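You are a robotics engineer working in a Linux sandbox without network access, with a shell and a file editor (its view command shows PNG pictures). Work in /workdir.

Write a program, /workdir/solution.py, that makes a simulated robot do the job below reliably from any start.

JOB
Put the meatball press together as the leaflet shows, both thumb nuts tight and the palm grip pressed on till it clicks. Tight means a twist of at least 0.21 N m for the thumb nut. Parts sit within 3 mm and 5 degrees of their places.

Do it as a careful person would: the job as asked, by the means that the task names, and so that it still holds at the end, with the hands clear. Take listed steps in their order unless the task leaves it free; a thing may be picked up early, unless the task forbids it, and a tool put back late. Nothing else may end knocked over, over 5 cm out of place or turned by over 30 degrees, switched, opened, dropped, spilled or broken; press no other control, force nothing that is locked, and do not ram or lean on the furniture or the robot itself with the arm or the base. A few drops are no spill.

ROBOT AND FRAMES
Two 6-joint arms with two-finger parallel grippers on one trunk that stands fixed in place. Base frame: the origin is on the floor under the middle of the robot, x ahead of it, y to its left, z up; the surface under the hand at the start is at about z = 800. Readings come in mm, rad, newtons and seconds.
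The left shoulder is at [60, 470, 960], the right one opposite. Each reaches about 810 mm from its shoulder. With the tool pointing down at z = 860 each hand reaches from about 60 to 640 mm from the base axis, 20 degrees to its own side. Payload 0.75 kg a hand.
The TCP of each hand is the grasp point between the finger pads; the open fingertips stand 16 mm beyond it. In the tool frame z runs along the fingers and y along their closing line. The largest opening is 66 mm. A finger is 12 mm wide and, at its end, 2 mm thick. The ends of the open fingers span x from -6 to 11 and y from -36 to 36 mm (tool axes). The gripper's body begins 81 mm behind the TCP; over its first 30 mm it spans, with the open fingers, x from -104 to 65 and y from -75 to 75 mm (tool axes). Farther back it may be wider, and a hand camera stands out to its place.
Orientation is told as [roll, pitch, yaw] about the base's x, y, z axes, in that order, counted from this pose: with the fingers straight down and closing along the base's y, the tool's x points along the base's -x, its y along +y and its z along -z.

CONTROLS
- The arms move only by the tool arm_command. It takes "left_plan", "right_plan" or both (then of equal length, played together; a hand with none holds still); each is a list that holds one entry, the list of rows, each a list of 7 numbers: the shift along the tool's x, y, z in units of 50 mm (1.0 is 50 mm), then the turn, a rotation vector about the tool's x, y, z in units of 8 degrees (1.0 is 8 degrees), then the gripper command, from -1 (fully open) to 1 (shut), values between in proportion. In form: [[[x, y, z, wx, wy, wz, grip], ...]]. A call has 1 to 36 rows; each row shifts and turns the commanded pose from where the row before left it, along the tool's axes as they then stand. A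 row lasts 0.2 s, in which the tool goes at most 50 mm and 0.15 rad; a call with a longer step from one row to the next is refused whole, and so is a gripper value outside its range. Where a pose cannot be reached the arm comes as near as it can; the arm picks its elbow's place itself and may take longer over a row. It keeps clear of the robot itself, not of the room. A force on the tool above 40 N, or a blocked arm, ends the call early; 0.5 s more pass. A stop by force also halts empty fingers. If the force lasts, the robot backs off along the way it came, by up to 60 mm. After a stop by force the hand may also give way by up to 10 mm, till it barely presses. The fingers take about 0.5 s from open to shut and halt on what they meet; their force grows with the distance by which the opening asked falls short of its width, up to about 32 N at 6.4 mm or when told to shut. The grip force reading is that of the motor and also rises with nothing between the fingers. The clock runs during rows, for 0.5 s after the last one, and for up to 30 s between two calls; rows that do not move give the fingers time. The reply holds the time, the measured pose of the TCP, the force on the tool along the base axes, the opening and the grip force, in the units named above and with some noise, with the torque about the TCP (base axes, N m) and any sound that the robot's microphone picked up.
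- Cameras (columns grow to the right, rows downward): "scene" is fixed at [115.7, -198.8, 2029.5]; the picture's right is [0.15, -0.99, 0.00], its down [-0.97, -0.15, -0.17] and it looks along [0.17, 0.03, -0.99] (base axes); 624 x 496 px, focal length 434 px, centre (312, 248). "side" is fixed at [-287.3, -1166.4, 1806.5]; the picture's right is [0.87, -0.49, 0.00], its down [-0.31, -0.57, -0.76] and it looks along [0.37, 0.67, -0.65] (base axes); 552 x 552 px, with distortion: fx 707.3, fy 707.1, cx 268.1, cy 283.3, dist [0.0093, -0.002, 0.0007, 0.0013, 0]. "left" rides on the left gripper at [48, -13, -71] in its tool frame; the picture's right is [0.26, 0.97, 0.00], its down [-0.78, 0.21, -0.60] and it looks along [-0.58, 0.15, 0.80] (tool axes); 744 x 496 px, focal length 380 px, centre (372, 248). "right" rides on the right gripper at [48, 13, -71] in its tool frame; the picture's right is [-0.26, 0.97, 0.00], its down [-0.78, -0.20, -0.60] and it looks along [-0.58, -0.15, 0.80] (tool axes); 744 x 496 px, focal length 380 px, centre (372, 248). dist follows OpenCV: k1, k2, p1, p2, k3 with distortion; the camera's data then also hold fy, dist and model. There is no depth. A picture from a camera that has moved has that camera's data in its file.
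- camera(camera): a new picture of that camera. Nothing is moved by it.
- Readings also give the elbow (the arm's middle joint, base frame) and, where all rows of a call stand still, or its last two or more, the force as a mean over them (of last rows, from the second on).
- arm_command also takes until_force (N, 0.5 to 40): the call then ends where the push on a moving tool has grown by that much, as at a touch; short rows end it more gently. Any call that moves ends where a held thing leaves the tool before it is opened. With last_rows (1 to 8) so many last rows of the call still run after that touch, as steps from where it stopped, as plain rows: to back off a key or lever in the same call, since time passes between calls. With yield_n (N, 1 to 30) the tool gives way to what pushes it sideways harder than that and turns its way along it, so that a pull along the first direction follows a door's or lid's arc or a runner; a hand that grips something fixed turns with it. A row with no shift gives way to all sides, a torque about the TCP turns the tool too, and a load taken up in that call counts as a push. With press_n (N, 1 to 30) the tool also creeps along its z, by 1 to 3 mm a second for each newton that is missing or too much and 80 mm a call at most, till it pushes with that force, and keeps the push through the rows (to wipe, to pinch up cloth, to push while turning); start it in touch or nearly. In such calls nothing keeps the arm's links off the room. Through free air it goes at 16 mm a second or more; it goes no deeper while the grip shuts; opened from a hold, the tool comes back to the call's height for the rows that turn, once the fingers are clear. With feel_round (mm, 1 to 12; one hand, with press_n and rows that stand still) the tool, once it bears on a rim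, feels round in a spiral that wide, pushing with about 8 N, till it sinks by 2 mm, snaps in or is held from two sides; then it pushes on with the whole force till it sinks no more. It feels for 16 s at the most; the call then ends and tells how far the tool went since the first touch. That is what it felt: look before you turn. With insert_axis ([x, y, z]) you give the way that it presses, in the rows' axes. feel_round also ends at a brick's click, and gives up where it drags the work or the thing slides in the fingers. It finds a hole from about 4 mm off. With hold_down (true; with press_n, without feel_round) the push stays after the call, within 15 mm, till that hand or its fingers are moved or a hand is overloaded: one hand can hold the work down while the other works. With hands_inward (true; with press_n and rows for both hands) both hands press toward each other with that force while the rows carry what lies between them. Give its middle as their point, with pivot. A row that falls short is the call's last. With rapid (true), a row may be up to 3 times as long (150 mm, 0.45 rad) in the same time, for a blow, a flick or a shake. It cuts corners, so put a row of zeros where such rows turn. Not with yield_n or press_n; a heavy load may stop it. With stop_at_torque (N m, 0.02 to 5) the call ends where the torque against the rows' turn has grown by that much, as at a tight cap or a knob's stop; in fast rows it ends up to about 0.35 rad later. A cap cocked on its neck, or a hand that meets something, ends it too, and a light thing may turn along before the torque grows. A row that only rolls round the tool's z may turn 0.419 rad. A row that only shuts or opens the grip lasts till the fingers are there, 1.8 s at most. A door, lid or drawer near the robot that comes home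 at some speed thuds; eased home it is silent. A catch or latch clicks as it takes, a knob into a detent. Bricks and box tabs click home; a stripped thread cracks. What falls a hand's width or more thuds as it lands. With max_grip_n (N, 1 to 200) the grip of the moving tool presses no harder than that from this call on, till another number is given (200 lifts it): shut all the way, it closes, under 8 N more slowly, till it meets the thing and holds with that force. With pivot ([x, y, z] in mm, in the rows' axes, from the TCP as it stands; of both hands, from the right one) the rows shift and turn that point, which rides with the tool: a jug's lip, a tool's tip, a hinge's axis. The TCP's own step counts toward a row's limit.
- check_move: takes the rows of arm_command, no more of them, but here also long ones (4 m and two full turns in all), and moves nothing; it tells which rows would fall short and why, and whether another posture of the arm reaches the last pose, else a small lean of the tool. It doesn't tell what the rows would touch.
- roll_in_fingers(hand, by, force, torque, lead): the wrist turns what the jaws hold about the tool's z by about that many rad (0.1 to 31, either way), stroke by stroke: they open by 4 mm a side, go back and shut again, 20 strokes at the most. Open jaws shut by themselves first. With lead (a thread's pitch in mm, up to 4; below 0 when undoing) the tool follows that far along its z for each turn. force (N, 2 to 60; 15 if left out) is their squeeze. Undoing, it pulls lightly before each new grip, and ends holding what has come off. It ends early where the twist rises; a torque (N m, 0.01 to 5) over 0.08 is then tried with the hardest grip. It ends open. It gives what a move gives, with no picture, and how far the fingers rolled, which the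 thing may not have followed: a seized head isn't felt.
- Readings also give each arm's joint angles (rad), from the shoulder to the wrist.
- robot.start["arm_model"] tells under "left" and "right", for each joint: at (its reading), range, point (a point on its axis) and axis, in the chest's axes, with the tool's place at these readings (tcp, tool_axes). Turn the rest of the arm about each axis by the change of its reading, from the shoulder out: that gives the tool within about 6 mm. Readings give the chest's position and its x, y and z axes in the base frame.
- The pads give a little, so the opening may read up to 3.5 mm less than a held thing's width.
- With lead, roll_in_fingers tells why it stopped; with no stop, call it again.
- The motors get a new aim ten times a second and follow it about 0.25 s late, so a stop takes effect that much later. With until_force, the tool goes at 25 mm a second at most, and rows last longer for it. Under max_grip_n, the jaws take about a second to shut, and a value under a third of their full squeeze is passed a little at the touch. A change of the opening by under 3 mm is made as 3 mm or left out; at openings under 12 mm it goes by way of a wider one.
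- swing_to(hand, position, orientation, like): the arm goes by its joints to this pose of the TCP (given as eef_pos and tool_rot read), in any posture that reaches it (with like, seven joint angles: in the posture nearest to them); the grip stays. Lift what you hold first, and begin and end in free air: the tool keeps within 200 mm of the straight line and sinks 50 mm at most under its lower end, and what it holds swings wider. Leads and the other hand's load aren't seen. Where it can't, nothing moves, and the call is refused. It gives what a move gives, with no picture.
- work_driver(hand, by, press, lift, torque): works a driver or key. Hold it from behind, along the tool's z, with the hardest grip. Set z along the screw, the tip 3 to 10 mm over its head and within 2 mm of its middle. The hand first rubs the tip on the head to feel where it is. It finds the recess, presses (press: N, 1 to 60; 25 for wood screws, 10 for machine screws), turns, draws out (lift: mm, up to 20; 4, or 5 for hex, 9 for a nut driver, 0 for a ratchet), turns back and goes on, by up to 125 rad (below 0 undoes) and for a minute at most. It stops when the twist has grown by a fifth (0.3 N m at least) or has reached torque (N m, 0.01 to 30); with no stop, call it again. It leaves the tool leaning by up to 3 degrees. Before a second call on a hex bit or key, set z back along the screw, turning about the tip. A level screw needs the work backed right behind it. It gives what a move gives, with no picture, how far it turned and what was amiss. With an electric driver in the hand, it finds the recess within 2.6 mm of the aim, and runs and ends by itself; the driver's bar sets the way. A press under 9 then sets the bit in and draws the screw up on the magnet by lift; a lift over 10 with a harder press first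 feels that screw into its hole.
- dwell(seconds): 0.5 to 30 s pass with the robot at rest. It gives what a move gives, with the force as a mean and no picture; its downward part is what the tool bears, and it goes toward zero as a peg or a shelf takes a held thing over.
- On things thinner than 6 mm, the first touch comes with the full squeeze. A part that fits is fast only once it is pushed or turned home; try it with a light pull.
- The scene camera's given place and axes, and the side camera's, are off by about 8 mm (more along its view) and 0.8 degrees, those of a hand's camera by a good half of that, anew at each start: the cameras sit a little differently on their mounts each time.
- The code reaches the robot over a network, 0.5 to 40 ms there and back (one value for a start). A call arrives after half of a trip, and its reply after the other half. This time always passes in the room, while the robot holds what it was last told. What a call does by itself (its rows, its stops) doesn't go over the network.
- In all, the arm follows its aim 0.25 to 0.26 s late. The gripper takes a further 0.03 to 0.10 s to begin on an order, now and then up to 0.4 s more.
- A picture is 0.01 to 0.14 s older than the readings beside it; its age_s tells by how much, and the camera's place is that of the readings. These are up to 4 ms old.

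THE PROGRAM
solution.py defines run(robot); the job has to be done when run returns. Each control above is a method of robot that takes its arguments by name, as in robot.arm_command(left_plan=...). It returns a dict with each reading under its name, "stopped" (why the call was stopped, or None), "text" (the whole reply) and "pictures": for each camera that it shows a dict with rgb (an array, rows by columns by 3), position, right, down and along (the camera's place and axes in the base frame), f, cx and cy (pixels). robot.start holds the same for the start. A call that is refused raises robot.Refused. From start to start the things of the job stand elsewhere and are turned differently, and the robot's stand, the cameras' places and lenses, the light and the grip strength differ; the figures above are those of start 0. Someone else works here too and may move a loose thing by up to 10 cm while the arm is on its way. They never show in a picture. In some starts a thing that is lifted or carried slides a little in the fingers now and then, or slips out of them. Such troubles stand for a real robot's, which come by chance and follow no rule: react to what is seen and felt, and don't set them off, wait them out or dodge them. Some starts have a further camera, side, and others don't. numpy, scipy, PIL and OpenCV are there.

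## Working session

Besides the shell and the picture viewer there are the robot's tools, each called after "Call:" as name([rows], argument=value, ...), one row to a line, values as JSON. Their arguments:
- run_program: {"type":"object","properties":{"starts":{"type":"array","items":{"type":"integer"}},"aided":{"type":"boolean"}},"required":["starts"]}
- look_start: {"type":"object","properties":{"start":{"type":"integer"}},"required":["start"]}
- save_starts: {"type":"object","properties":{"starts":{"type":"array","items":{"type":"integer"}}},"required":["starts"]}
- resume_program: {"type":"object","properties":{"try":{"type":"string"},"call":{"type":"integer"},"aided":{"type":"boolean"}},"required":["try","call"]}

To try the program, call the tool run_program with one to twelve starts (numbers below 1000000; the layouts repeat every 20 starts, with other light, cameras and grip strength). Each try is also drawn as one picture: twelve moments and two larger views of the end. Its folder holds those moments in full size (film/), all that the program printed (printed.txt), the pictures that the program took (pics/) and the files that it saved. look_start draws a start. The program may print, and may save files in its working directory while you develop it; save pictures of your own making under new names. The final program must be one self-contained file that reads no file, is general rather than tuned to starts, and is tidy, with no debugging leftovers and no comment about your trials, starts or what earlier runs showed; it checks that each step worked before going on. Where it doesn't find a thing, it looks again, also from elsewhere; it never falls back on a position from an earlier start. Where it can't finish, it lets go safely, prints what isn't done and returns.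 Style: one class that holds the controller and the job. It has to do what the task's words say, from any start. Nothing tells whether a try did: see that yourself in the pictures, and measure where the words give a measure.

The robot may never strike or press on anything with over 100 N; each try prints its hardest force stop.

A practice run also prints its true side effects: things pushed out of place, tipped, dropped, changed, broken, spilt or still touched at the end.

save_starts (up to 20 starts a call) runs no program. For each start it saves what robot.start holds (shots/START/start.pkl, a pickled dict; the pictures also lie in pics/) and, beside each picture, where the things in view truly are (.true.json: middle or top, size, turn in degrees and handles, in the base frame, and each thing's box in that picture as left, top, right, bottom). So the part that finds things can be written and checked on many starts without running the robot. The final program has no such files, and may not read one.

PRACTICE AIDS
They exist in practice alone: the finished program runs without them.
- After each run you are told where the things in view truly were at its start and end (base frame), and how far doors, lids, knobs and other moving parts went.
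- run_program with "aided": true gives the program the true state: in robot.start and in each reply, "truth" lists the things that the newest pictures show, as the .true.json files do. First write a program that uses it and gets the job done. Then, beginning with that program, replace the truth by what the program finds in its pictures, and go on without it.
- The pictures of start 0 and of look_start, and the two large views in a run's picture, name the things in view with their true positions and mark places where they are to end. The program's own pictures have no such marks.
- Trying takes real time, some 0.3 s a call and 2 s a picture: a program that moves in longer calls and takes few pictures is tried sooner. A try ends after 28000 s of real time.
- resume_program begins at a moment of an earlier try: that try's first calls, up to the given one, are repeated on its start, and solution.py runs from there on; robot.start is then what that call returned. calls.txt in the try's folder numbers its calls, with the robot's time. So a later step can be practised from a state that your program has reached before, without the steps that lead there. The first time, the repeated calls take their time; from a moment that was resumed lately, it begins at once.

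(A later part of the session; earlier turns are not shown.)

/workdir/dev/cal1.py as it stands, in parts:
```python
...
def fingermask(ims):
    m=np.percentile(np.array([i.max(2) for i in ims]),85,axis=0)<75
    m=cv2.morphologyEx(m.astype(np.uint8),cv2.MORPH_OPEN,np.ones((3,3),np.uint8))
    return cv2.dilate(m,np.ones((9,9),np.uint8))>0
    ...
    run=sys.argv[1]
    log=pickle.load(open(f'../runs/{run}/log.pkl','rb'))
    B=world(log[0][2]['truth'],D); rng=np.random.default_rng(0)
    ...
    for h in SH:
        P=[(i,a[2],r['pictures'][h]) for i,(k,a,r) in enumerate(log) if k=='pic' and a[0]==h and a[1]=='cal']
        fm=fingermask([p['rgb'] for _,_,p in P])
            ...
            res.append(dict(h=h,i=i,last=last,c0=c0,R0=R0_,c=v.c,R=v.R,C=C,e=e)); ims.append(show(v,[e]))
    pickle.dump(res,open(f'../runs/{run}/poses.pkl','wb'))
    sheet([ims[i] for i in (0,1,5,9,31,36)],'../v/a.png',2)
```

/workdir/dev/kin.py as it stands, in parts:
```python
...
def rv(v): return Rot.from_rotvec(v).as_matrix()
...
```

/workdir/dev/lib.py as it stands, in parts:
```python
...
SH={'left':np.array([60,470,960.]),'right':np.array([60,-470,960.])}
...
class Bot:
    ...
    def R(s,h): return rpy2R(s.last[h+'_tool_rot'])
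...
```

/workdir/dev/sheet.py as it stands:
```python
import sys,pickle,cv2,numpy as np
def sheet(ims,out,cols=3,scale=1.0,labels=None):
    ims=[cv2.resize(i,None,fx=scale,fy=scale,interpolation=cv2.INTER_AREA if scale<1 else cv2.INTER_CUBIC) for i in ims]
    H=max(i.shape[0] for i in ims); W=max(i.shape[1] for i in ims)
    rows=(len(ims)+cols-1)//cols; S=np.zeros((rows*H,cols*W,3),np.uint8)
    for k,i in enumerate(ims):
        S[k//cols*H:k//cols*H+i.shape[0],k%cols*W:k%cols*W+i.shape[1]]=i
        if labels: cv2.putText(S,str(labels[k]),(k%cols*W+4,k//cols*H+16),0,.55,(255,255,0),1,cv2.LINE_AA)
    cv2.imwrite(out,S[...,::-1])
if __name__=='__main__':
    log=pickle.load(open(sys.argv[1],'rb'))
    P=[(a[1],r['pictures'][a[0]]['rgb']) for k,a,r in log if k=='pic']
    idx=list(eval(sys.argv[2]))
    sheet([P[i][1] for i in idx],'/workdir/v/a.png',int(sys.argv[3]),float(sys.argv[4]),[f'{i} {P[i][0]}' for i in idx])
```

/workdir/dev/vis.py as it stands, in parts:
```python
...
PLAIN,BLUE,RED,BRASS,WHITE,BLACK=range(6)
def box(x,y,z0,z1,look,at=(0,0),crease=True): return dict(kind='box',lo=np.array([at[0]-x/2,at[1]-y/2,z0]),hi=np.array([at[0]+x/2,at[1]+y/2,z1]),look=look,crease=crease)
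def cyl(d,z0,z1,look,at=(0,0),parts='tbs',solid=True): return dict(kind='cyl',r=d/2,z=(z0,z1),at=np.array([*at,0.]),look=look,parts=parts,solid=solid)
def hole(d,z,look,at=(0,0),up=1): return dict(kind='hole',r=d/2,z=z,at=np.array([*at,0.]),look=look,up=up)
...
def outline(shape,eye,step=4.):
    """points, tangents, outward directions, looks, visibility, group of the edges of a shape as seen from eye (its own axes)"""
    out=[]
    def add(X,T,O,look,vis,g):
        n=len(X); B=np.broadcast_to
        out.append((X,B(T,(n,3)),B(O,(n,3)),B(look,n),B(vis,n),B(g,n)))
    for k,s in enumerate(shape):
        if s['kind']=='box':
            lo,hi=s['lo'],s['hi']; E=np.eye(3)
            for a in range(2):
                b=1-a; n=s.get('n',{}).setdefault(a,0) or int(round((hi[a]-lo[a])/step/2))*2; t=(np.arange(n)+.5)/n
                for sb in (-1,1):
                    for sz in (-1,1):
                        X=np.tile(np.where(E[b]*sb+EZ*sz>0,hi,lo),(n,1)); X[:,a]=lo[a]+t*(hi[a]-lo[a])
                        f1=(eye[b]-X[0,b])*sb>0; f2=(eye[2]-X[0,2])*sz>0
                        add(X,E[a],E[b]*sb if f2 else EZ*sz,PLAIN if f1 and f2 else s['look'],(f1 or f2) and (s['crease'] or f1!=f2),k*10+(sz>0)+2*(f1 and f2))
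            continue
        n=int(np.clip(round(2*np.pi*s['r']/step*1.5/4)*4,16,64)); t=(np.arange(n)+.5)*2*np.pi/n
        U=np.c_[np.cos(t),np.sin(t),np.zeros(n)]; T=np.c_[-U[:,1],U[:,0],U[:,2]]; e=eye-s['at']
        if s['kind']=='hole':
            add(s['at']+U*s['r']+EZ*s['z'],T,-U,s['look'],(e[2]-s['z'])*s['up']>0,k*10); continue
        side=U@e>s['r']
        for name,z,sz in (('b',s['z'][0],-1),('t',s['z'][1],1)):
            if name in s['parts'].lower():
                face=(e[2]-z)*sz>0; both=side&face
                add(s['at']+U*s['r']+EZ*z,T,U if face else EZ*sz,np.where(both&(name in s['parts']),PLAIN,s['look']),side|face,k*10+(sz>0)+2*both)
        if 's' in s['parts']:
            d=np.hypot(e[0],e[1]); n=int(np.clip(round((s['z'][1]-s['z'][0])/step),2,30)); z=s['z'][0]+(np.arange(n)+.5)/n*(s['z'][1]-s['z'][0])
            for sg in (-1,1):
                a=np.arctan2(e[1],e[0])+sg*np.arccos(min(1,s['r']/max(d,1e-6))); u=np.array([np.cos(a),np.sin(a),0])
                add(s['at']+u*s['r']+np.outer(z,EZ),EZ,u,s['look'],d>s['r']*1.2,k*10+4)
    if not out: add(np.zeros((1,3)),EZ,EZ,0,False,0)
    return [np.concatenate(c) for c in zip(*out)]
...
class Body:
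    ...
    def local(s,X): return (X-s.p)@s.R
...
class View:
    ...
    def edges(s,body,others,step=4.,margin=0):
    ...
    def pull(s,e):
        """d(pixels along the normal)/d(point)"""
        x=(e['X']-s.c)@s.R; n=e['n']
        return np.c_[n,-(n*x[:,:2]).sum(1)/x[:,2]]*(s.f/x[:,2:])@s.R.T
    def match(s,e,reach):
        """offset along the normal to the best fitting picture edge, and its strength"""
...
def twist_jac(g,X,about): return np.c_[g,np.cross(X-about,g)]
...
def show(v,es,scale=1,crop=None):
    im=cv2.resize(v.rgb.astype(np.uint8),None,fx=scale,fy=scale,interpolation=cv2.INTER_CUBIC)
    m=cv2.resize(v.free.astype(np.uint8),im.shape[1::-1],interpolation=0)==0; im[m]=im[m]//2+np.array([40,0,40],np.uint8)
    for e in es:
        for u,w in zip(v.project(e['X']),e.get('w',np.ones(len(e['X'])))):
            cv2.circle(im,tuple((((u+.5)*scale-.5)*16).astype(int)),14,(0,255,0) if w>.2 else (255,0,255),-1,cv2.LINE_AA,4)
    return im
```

View /workdir/v/a.png

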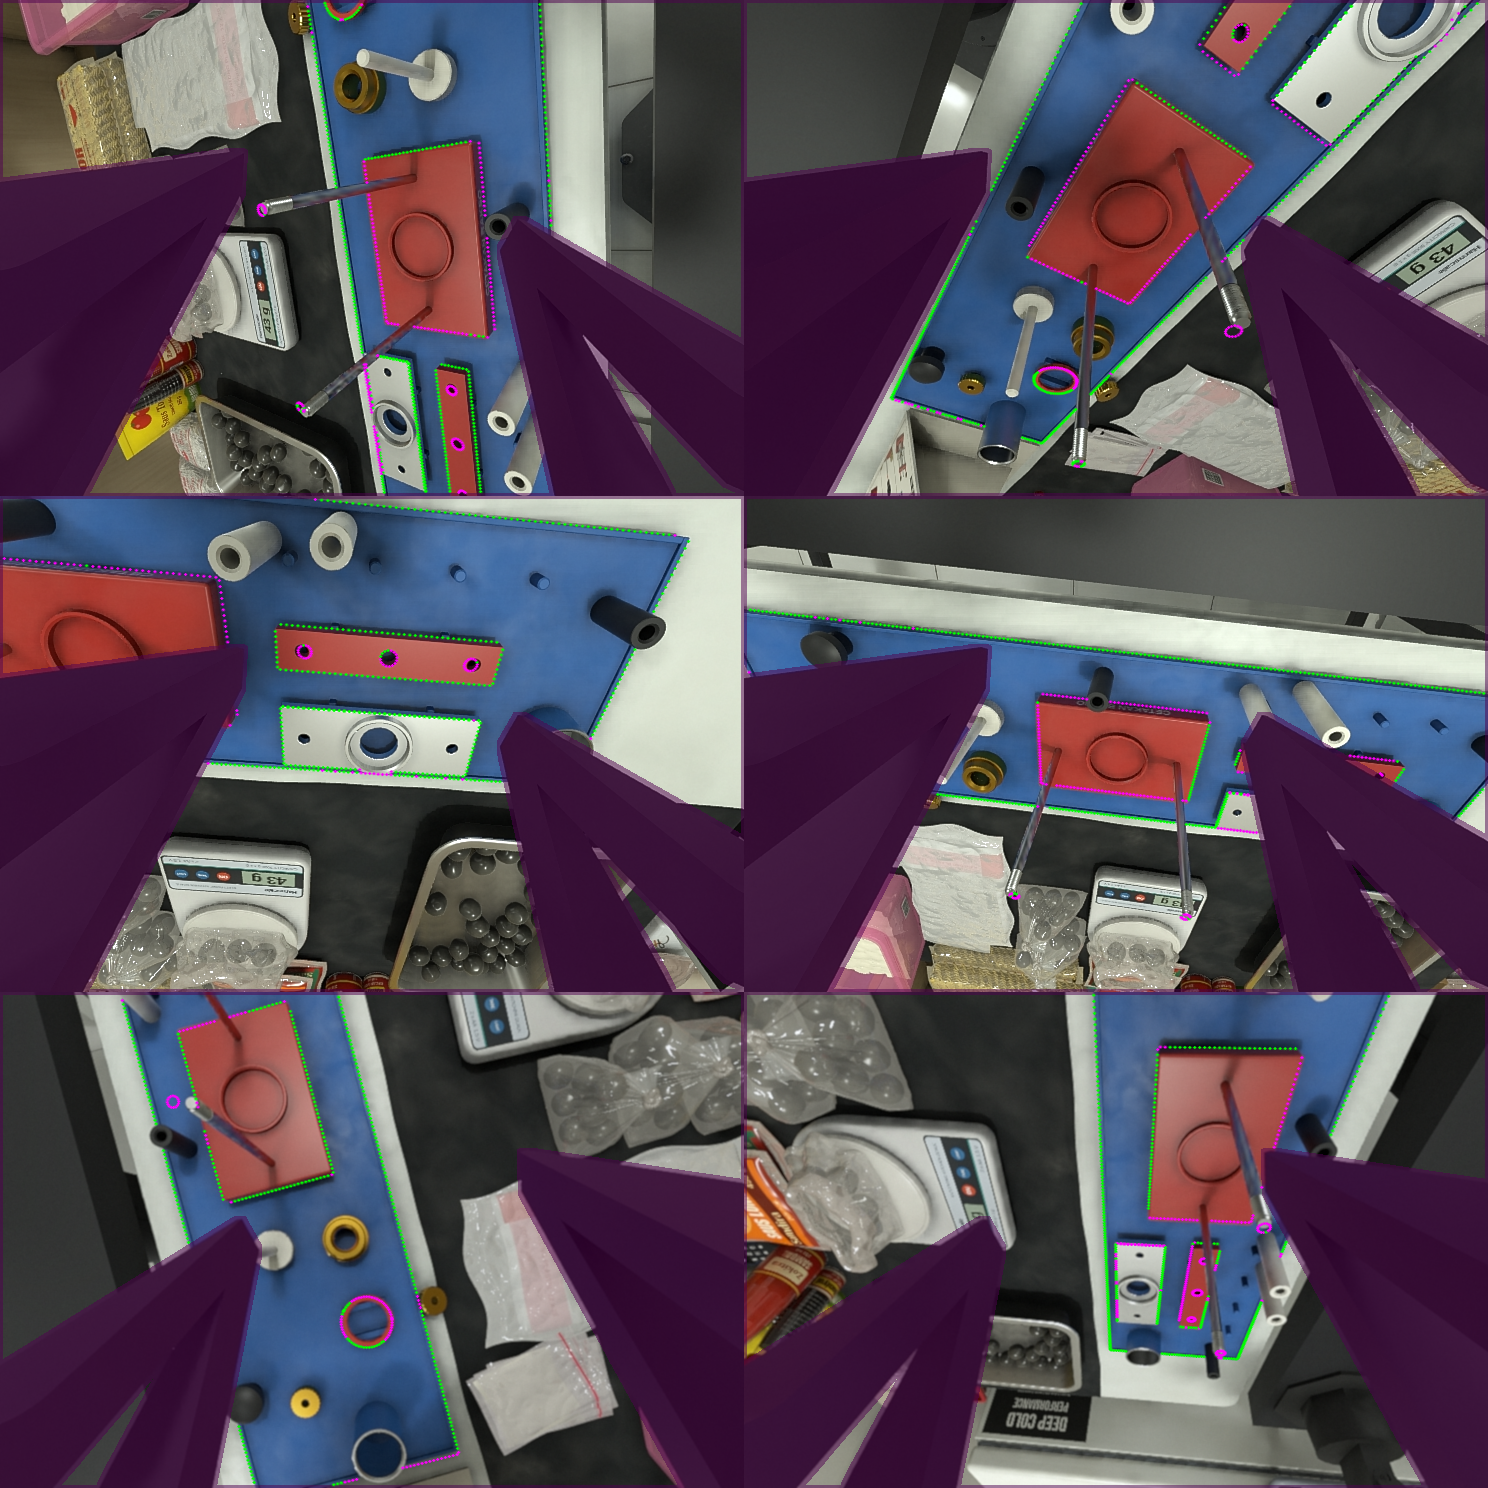

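```bash
cd /workdir/dev; python3 - <<'EOF'
s=open('vis.py').read()
s=s.replace("def box(x,y,z0,z1,look,at=(0,0),crease=True): return dict(kind='box',lo=np.array([at[0]-x/2,at[1]-y/2,z0]),hi=np.array([at[0]+x/2,at[1]+y/2,z1]),look=look,crease=crease)",
"def box(x,y,z0,z1,look,at=(0,0),parts='tb',crease=True,solid=True): return dict(kind='box',lo=np.array([at[0]-x/2,at[1]-y/2,z0]),hi=np.array([at[0]+x/2,at[1]+y/2,z1]),look=look,crease=crease,parts=parts,solid=solid)")
s=s.replace("n=s.get('n',{}).setdefault(a,0) or int(round((hi[a]-lo[a])/step/2))*2;","n=max(2,int(round(np.round((hi[a]-lo[a])/10)*10/step+.01)));")
s=s.replace("""                    for sz in (-1,1):
""","""                    for name,sz in (('b',-1),('t',1)):
                        if name not in s['parts'].lower(): continue
""")
s=s.replace("PLAIN if f1 and f2 else s['look']","PLAIN if f1 and f2 and name in s['parts'] else s['look']")
s=s.replace("n=int(np.clip(round(2*np.pi*s['r']/step*1.5/4)*4,16,64));","n=24 if s['r']<12.7 else 48;")
s=s.replace("n=int(np.clip(round((s['z'][1]-s['z'][0])/step),2,30));","n=4 if s['z'][1]-s['z'][0]<17.3 else 14;")
open('vis.py','w').write(s)
EOF
cat > shapes.py <<'EOF'
from vis import *
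D=dict(bt=14,bb=0,rim=12,px=60,bw=210,bl=780,ring=50,ringi=40,ringh=5,basex=110,basey=170,tip=187,tipd=6,cz=8,ch=9.5,bh=9.5,bc=12,bz=10,bx=30,by=160,cx=58,cy=160,cc=32,
  cupd=53,cuph=36,cupi=50,bard=46,barh=58,bari=40,lsd=20,lsh=79,lsi=11,ssd=20,ssh=52,ssi=11,pld=39,plh=10,plr=10,plt=108,nutd=29.5,nuth=15,nuti=8,died=38,dieh=27,diei=24,postd=8,thr=165,thd=8,thtop=183,seat=60,seath=18)
def shapes(D):
    g=type('G',(),D)
    return {'draining board':[box(g.bw,g.bl,0,g.rim,BLUE,crease=False,solid=False)],
     'press base':[box(g.basex,g.basey,g.bb,g.bt,RED,crease=False)]+[c for s in (-1,1) for c in (cyl(g.postd,g.bt,g.thr,PLAIN,(0,s*g.px),'s'),cyl(g.thd,g.thr,g.thtop,PLAIN,(0,s*g.px),'s'),cyl(g.tipd,g.thtop,g.tip,PLAIN,(0,s*g.px),'t'))],
     'bridge bar':[box(g.bx,g.by,0,g.bz,RED,crease=False)]+[hole(d,g.bz,PLAIN,(0,y)) for d,y in ((g.bh,-g.px),(g.bc,0),(g.bh,g.px))],
     'cradle plate':[box(g.cx,g.cy,0,g.cz,WHITE,parts='T'),cyl(54,8,15,WHITE,parts='')]+[hole(g.ch,g.cz,WHITE,(0,y)) for y in (-g.px,g.px)],
     'seal ring':[cyl(g.ring,0,g.ringh,RED,solid=False,parts='ts')],
     'catch cup':[cyl(g.cupd,0,g.cuph,WHITE,parts='T')],
     'brass die':[cyl(45,0,18,BRASS,parts=''),cyl(g.died,18,g.dieh,BRASS,parts=''),hole(g.diei,g.dieh,PLAIN)],
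     'press barrel':[cyl(g.bard,0,g.barh,WHITE,parts='T'),hole(g.bari,g.barh,WHITE)],
     'press plunger':[cyl(g.pld,0,g.plh,WHITE,parts='T'),cyl(g.plr,g.plh,g.plt,WHITE,parts='ts')],
     'short spacer':[cyl(g.ssd,0,g.ssh,BLACK,parts='ts'),hole(g.ssi,g.ssh,PLAIN)],
     'long spacer':[cyl(g.lsd,0,g.lsh,WHITE,parts='ts'),hole(g.lsi,g.lsh,PLAIN)],
     'thumb nut':[cyl(g.nutd,5,g.nuth,BRASS,parts='T'),hole(g.nuti,g.nuth,PLAIN)],'palm grip':[cyl(36,0,32,BLACK,parts='')]}
def world(truth,D):
    S=shapes(D); B=[]
    for t in truth:
        if t['name'] in S and not t['tilt']:
            flat=t['name'] in ('draining board','press base','bridge bar','cradle plate')
            B.append(Body(t['name'],S[t['name']],[*t['centre'][:2],t['foot_top_z'][0]],rv([0,0,np.radians(t['yaw']+90) if flat else 0])))
    return B
EOF
cat > ba.py <<'EOF'
from lib import *
from shapes import *
from cal1 import fingermask
from sheet import sheet
import sys
np.set_printoptions(precision=2,suppress=True,linewidth=200)
run=sys.argv[1]
log=pickle.load(open(f'../runs/{run}/log.pkl','rb')); res=pickle.load(open(f'../runs/{run}/poses.pkl','rb'))
B=world(log[0][2]['truth'],D); P0=[b.p.copy() for b in B]
fm={h:fingermask([log[r['i']][2]['pictures'][h]['rgb'] for r in res if r['h']==h]) for h in SH}
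V=[]
for r in res:
    v=View(log[r['i']][2]['pictures'][r['h']]); v.maps=v.maps.astype(np.float32); v.free&=~fm[r['h']]; v.c,v.R=r['c'],r['R']; V.append(v)
keys=[k for k in D if k not in('tip','lsh','ssh','barh','thr','thtop','seat','seath','ringi','cupi','died')]; D0=dict(D)
nk=len(keys); ng=nk+3*len(B)+4
for it,reach in enumerate((5,4,4,3,3,2.5,2.5,2,2,2)):
    S=shapes(D); dS={k:shapes({**D,k:D[k]+.01}) for k in keys}
    for b in B: b.shape=S[b.name]
    dep={n:[k for k in keys if str(dS[k][n])!=str(S[n]) or any(np.any(np.array(a[f])!=np.array(c[f])) for a,c in zip(dS[k][n],S[n]) for f in a if f in('lo','hi','at','r','z'))] for n in S}
    N=ng+6*len(V); H=np.zeros((N,N)); g=np.zeros(N); st={}; Es=[]
    for iv,(v,r0) in enumerate(zip(V,res)):
        Es.append([])
        for ib,b in enumerate(B):
            e=v.edges(b,B)
            if not len(e['u']): continue
            r,w=v.match(e,reach); w=w/(1+(r/(reach/3.5))**2)**2; G=v.pull(e); J=np.zeros((len(r),ng+6)); e['w']=w; Es[-1].append(e)
            eye=b.local(v.c); X0=outline(b.shape,eye)[0]
            for k in dep[b.name]:
                X1=outline(dS[k][b.name],eye)[0]
                if X1.shape==X0.shape: J[:,keys.index(k)]=(((X1-X0)[e['idx']]@b.R.T)*G).sum(1)/.01
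            J[:,nk+3*ib:nk+3*ib+3]=G
            x=(e['u']-v.mid); J[:,ng-4+(r0['h']=='right')]=(x*e['n']).sum(1)/v.f
            J[:,ng-2+(r0['h']=='right')]=(x*e['n']).sum(1)*(x**2).sum(1)/v.f**2
            J[:,ng:]=-twist_jac(G,e['X'],v.c)
            ii=np.r_[:ng,ng+6*iv:ng+6*iv+6]; H[np.ix_(ii,ii)]+=(J.T*w)@J; g[ii]+=(J.T*w)@r
            for gr in np.unique(e['grp']):
                m=e['grp']==gr; a=st.setdefault((b.name,gr),np.zeros(4)); a+=[m.sum(),w[m].sum(),(w*r)[m].sum(),(w*r*r)[m].sum()]
    pr=np.r_[np.full(nk,.3),np.tile([3,3,100],len(B)),.1,.1,1e9,1e9,np.tile([1e-3]*3+[1]*3,len(V))]
    for k in ('bl','bw','by','cy'): pr[keys.index(k)]=1000
    off=np.r_[[D0[k]-D[k] for k in keys],np.concatenate([p-b.p for p,b in zip(P0,B)]),np.zeros(4+6*len(V))]
    d=np.linalg.solve(H+np.diag(pr),g+pr*off)
    pr[ng-2:ng]=1; d2=np.linalg.solve(H+np.diag(pr),g+pr*off)
    for i,k in enumerate(keys): D[k]+=d[i]
    for i,b in enumerate(B): b.p+=d[nk+3*i:nk+3*i+3]
    for i,v in enumerate(V):
        x=d[ng+6*i:ng+6*i+6]; v.c=v.c+x[:3]; v.R=rv(x[3:])@v.R; v.f+=d[ng-4+(res[i]['h']=='right')]
    print(it,V[0].f,V[-1].f,'k1',d2[ng-2:ng]*100,sum(a[1] for a in st.values()))
print({k:round(float(D[k]),2) for k in keys})
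for b,p in zip(B,P0): print(b.name,b.p-p,end='; ')
print()
for k,a in sorted(st.items()): print(k[0],k[1],int(a[0]),f'w {a[1]/a[0]:.2f} bias {a[2]/(a[1]+1e-9):.2f} rms {np.sqrt(a[3]/(a[1]+1e-9)):.2f}',end=' | ')
Hi=np.linalg.inv(H[ng:,ng:]+np.eye(6*len(V))*1e-6)
for i,(r,v) in enumerate(zip(res,V)): r['c'],r['R'],r['C']=v.c,v.R,Hi[6*i:6*i+6,6*i:6*i+6]
pickle.dump(res,open(f'../runs/{run}/poses2.pkl','wb'))
sheet([show(V[i],Es[i],2)[y:y+700,x:x+900] for i,x,y in ((1,300,50),(5,300,0),(31,200,50),(34,500,0))],'../v/a.png',2)
EOF
time python3 ba.py 005_start8
```

```text
0 381.1318622179864 379.8517932349587 k1 [ 0.06 -0.14] 25662.335847097398
1 381.38698920450395 379.25222648194756 k1 [ 0.09 -0.12] 28140.64673681871
2 380.9489449117204 378.34322632444685 k1 [ 0.07 -0.09] 30621.56414591601
3 380.5711953781461 377.85609342221403 k1 [ 0.07 -0.05] 29974.625022513683
4 380.26211555210654 377.63015956868037 k1 [ 0.07 -0.03] 30687.734477055903
5 380.0870074455212 377.5471169645595 k1 [ 0.06 -0.01] 29718.835052128066
6 379.96720524859626 377.5679077979157 k1 [ 0.06 -0.  ] 29971.22368656934
7 379.92946993127526 377.5358940568109 k1 [0.06 0.01] 28105.205325988834
8 379.9087366423417 377.5596465648353 k1 [0.05 0.01] 28154.241245313107
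9 379.901616770349 377.59595794701295 k1 [0.05 0.01] 28236.79429932419
{'bt': 18.5, 'bb': 4.04, 'rim': 10.48, 'px': 62.1, 'bw': 209.87, 'bl': 780.04, 'ring': 51.32, 'ringh': 5.24, 'basex': 109.42, 'basey': 169.71, 'tipd': 6.07, 'cz': 7.63, 'ch': 9.62, 'bh': 9.83, 'bc': 12.17, 'bz': 9.78, 'bx': 29.88, 'by': 160.0, 'cx': 58.1, 'cy': 160.01, 'cc': 32.0, 'cupd': 54.0, 'cuph': 35.63, 'bard': 46.96, 'bari': 39.41, 'lsd': 20.08, 'lsi': 9.04, 'ssd': 19.52, 'ssi': 11.93, 'pld': 39.12, 'plh': 13.2, 'plr': 10.27, 'plt': 106.69, 'nutd': 28.35, 'nuth': 14.5, 'nuti': 7.51, 'dieh': 27.18, 'diei': 24.42, 'postd': 7.64, 'thd': 7.76}
catch cup [ 0.16  0.18 -0.  ]; cradle plate [ 0.2  -0.02 -0.  ]; brass die [-0.74  1.01  0.  ]; seal ring [ 0.08 -0.23  0.  ]; press barrel [-0.34  0.07 -0.36]; press plunger [ 0.01 -0.21  0.01]; bridge bar [ 0.11 -0.04  0.01]; short spacer [ 0.17 -0.28 -0.07]; long spacer [-0.21 -0.04 -0.13]; short spacer [ 0.05  0.11 -0.08]; long spacer [-0.13 -0.05 -0.17]; thumb nut [ 0.07 -0.16 -0.  ]; palm grip [0. 0. 0.]; press base [ 0.12 -0.26  0.1 ]; draining board [ 0.44 -0.08  0.69]; 
brass die 20 913 w 0.18 bias -0.01 rms 0.34 | bridge bar 0 1108 w 0.65 bias -0.03 rms 0.21 | bridge bar 1 1295 w 0.80 bias 0.03 rms 0.18 | bridge bar 10 686 w 0.53 bias 0.04 rms 0.20 | bridge bar 20 581 w 0.51 bias 0.03 rms 0.21 | bridge bar 30 543 w 0.54 bias 0.02 rms 0.19 | catch cup 1 459 w 0.13 bias 0.03 rms 0.28 | catch cup 3 449 w 0.48 bias 0.02 rms 0.16 | cradle plate 1 1644 w 0.51 bias 0.04 rms 0.22 | cradle plate 3 1318 w 0.79 bias 0.03 rms 0.18 | cradle plate 20 803 w 0.69 bias 0.04 rms 0.21 | cradle plate 30 539 w 0.70 bias 0.02 rms 0.20 | draining board 0 3029 w 0.67 bias -0.07 rms 0.23 | draining board 1 9353 w 0.80 bias -0.01 rms 0.15 | long spacer 1 598 w 0.79 bias -0.01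 rms 0.16 | long spacer 3 526 w 0.44 bias -0.04 rms 0.23 | long spacer 4 1372 w 0.58 bias 0.03 rms 0.20 | long spacer 10 1157 w 0.26 bias 0.01 rms 0.38 | press barrel 1 703 w 0.18 bias 0.11 rms 0.31 | press barrel 3 636 w 0.28 bias -0.06 rms 0.24 | press barrel 10 1324 w 0.42 bias 0.05 rms 0.30 | press base 0 2200 w 0.53 bias -0.02 rms 0.24 | press base 1 2756 w 0.74 bias 0.01 rms 0.21 | press base 14 974 w 0.29 bias 0.01 rms 0.28 | press base 24 749 w 0.30 bias -0.00 rms 0.28 | press base 31 293 w 0.40 bias 0.03 rms 0.23 | press base 33 293 w 0.27 bias 0.01 rms 0.27 | press base 44 795 w 0.32 bias -0.01 rms 0.28 | press base 54 635 w 0.30 bias 0.04 rms 0.31 | press base 61 270 w 0.38 bias -0.01 rms 0.25 | press base 63 266 w 0.25 bias -0.03 rms 0.31 | press plunger 1 728 w 0.74 bias -0.00 rms 0.20 | press plunger 3 832 w 0.69 bias 0.01 rms 0.21 | press plunger 11 358 w 0.65 bias -0.02 rms 0.23 | press plunger 13 339 w 0.37 bias 0.02 rms 0.23 | press plunger 14 854 w 0.38 bias 0.01 rms 0.20 | seal ring 1 968 w 0.82 bias 0.01 rms 0.17 | seal ring 3 800 w 0.51 bias 0.03 rms 0.20 | seal ring 4 288 w 0.68 bias -0.02 rms 0.24 | short spacer 1 492 w 0.43 bias -0.08 rms 0.29 | short spacer 3 470 w 0.27 bias 0.14 rms 0.33 | short spacer 4 1257 w 0.57 bias -0.03 rms 0.25 | short spacer 10 965 w 0.35 bias 0.01 rms 0.25 | thumb nut 1 748 w 0.73 bias -0.03 rms 0.20 | thumb nut 3 653 w 0.30 bias 0.08 rms 0.38 | thumb nut 10 717 w 0.39 bias 0.03 rms 0.29 | 
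real	0m18.780s
user	0m34.788s
sys	0m0.713s
```

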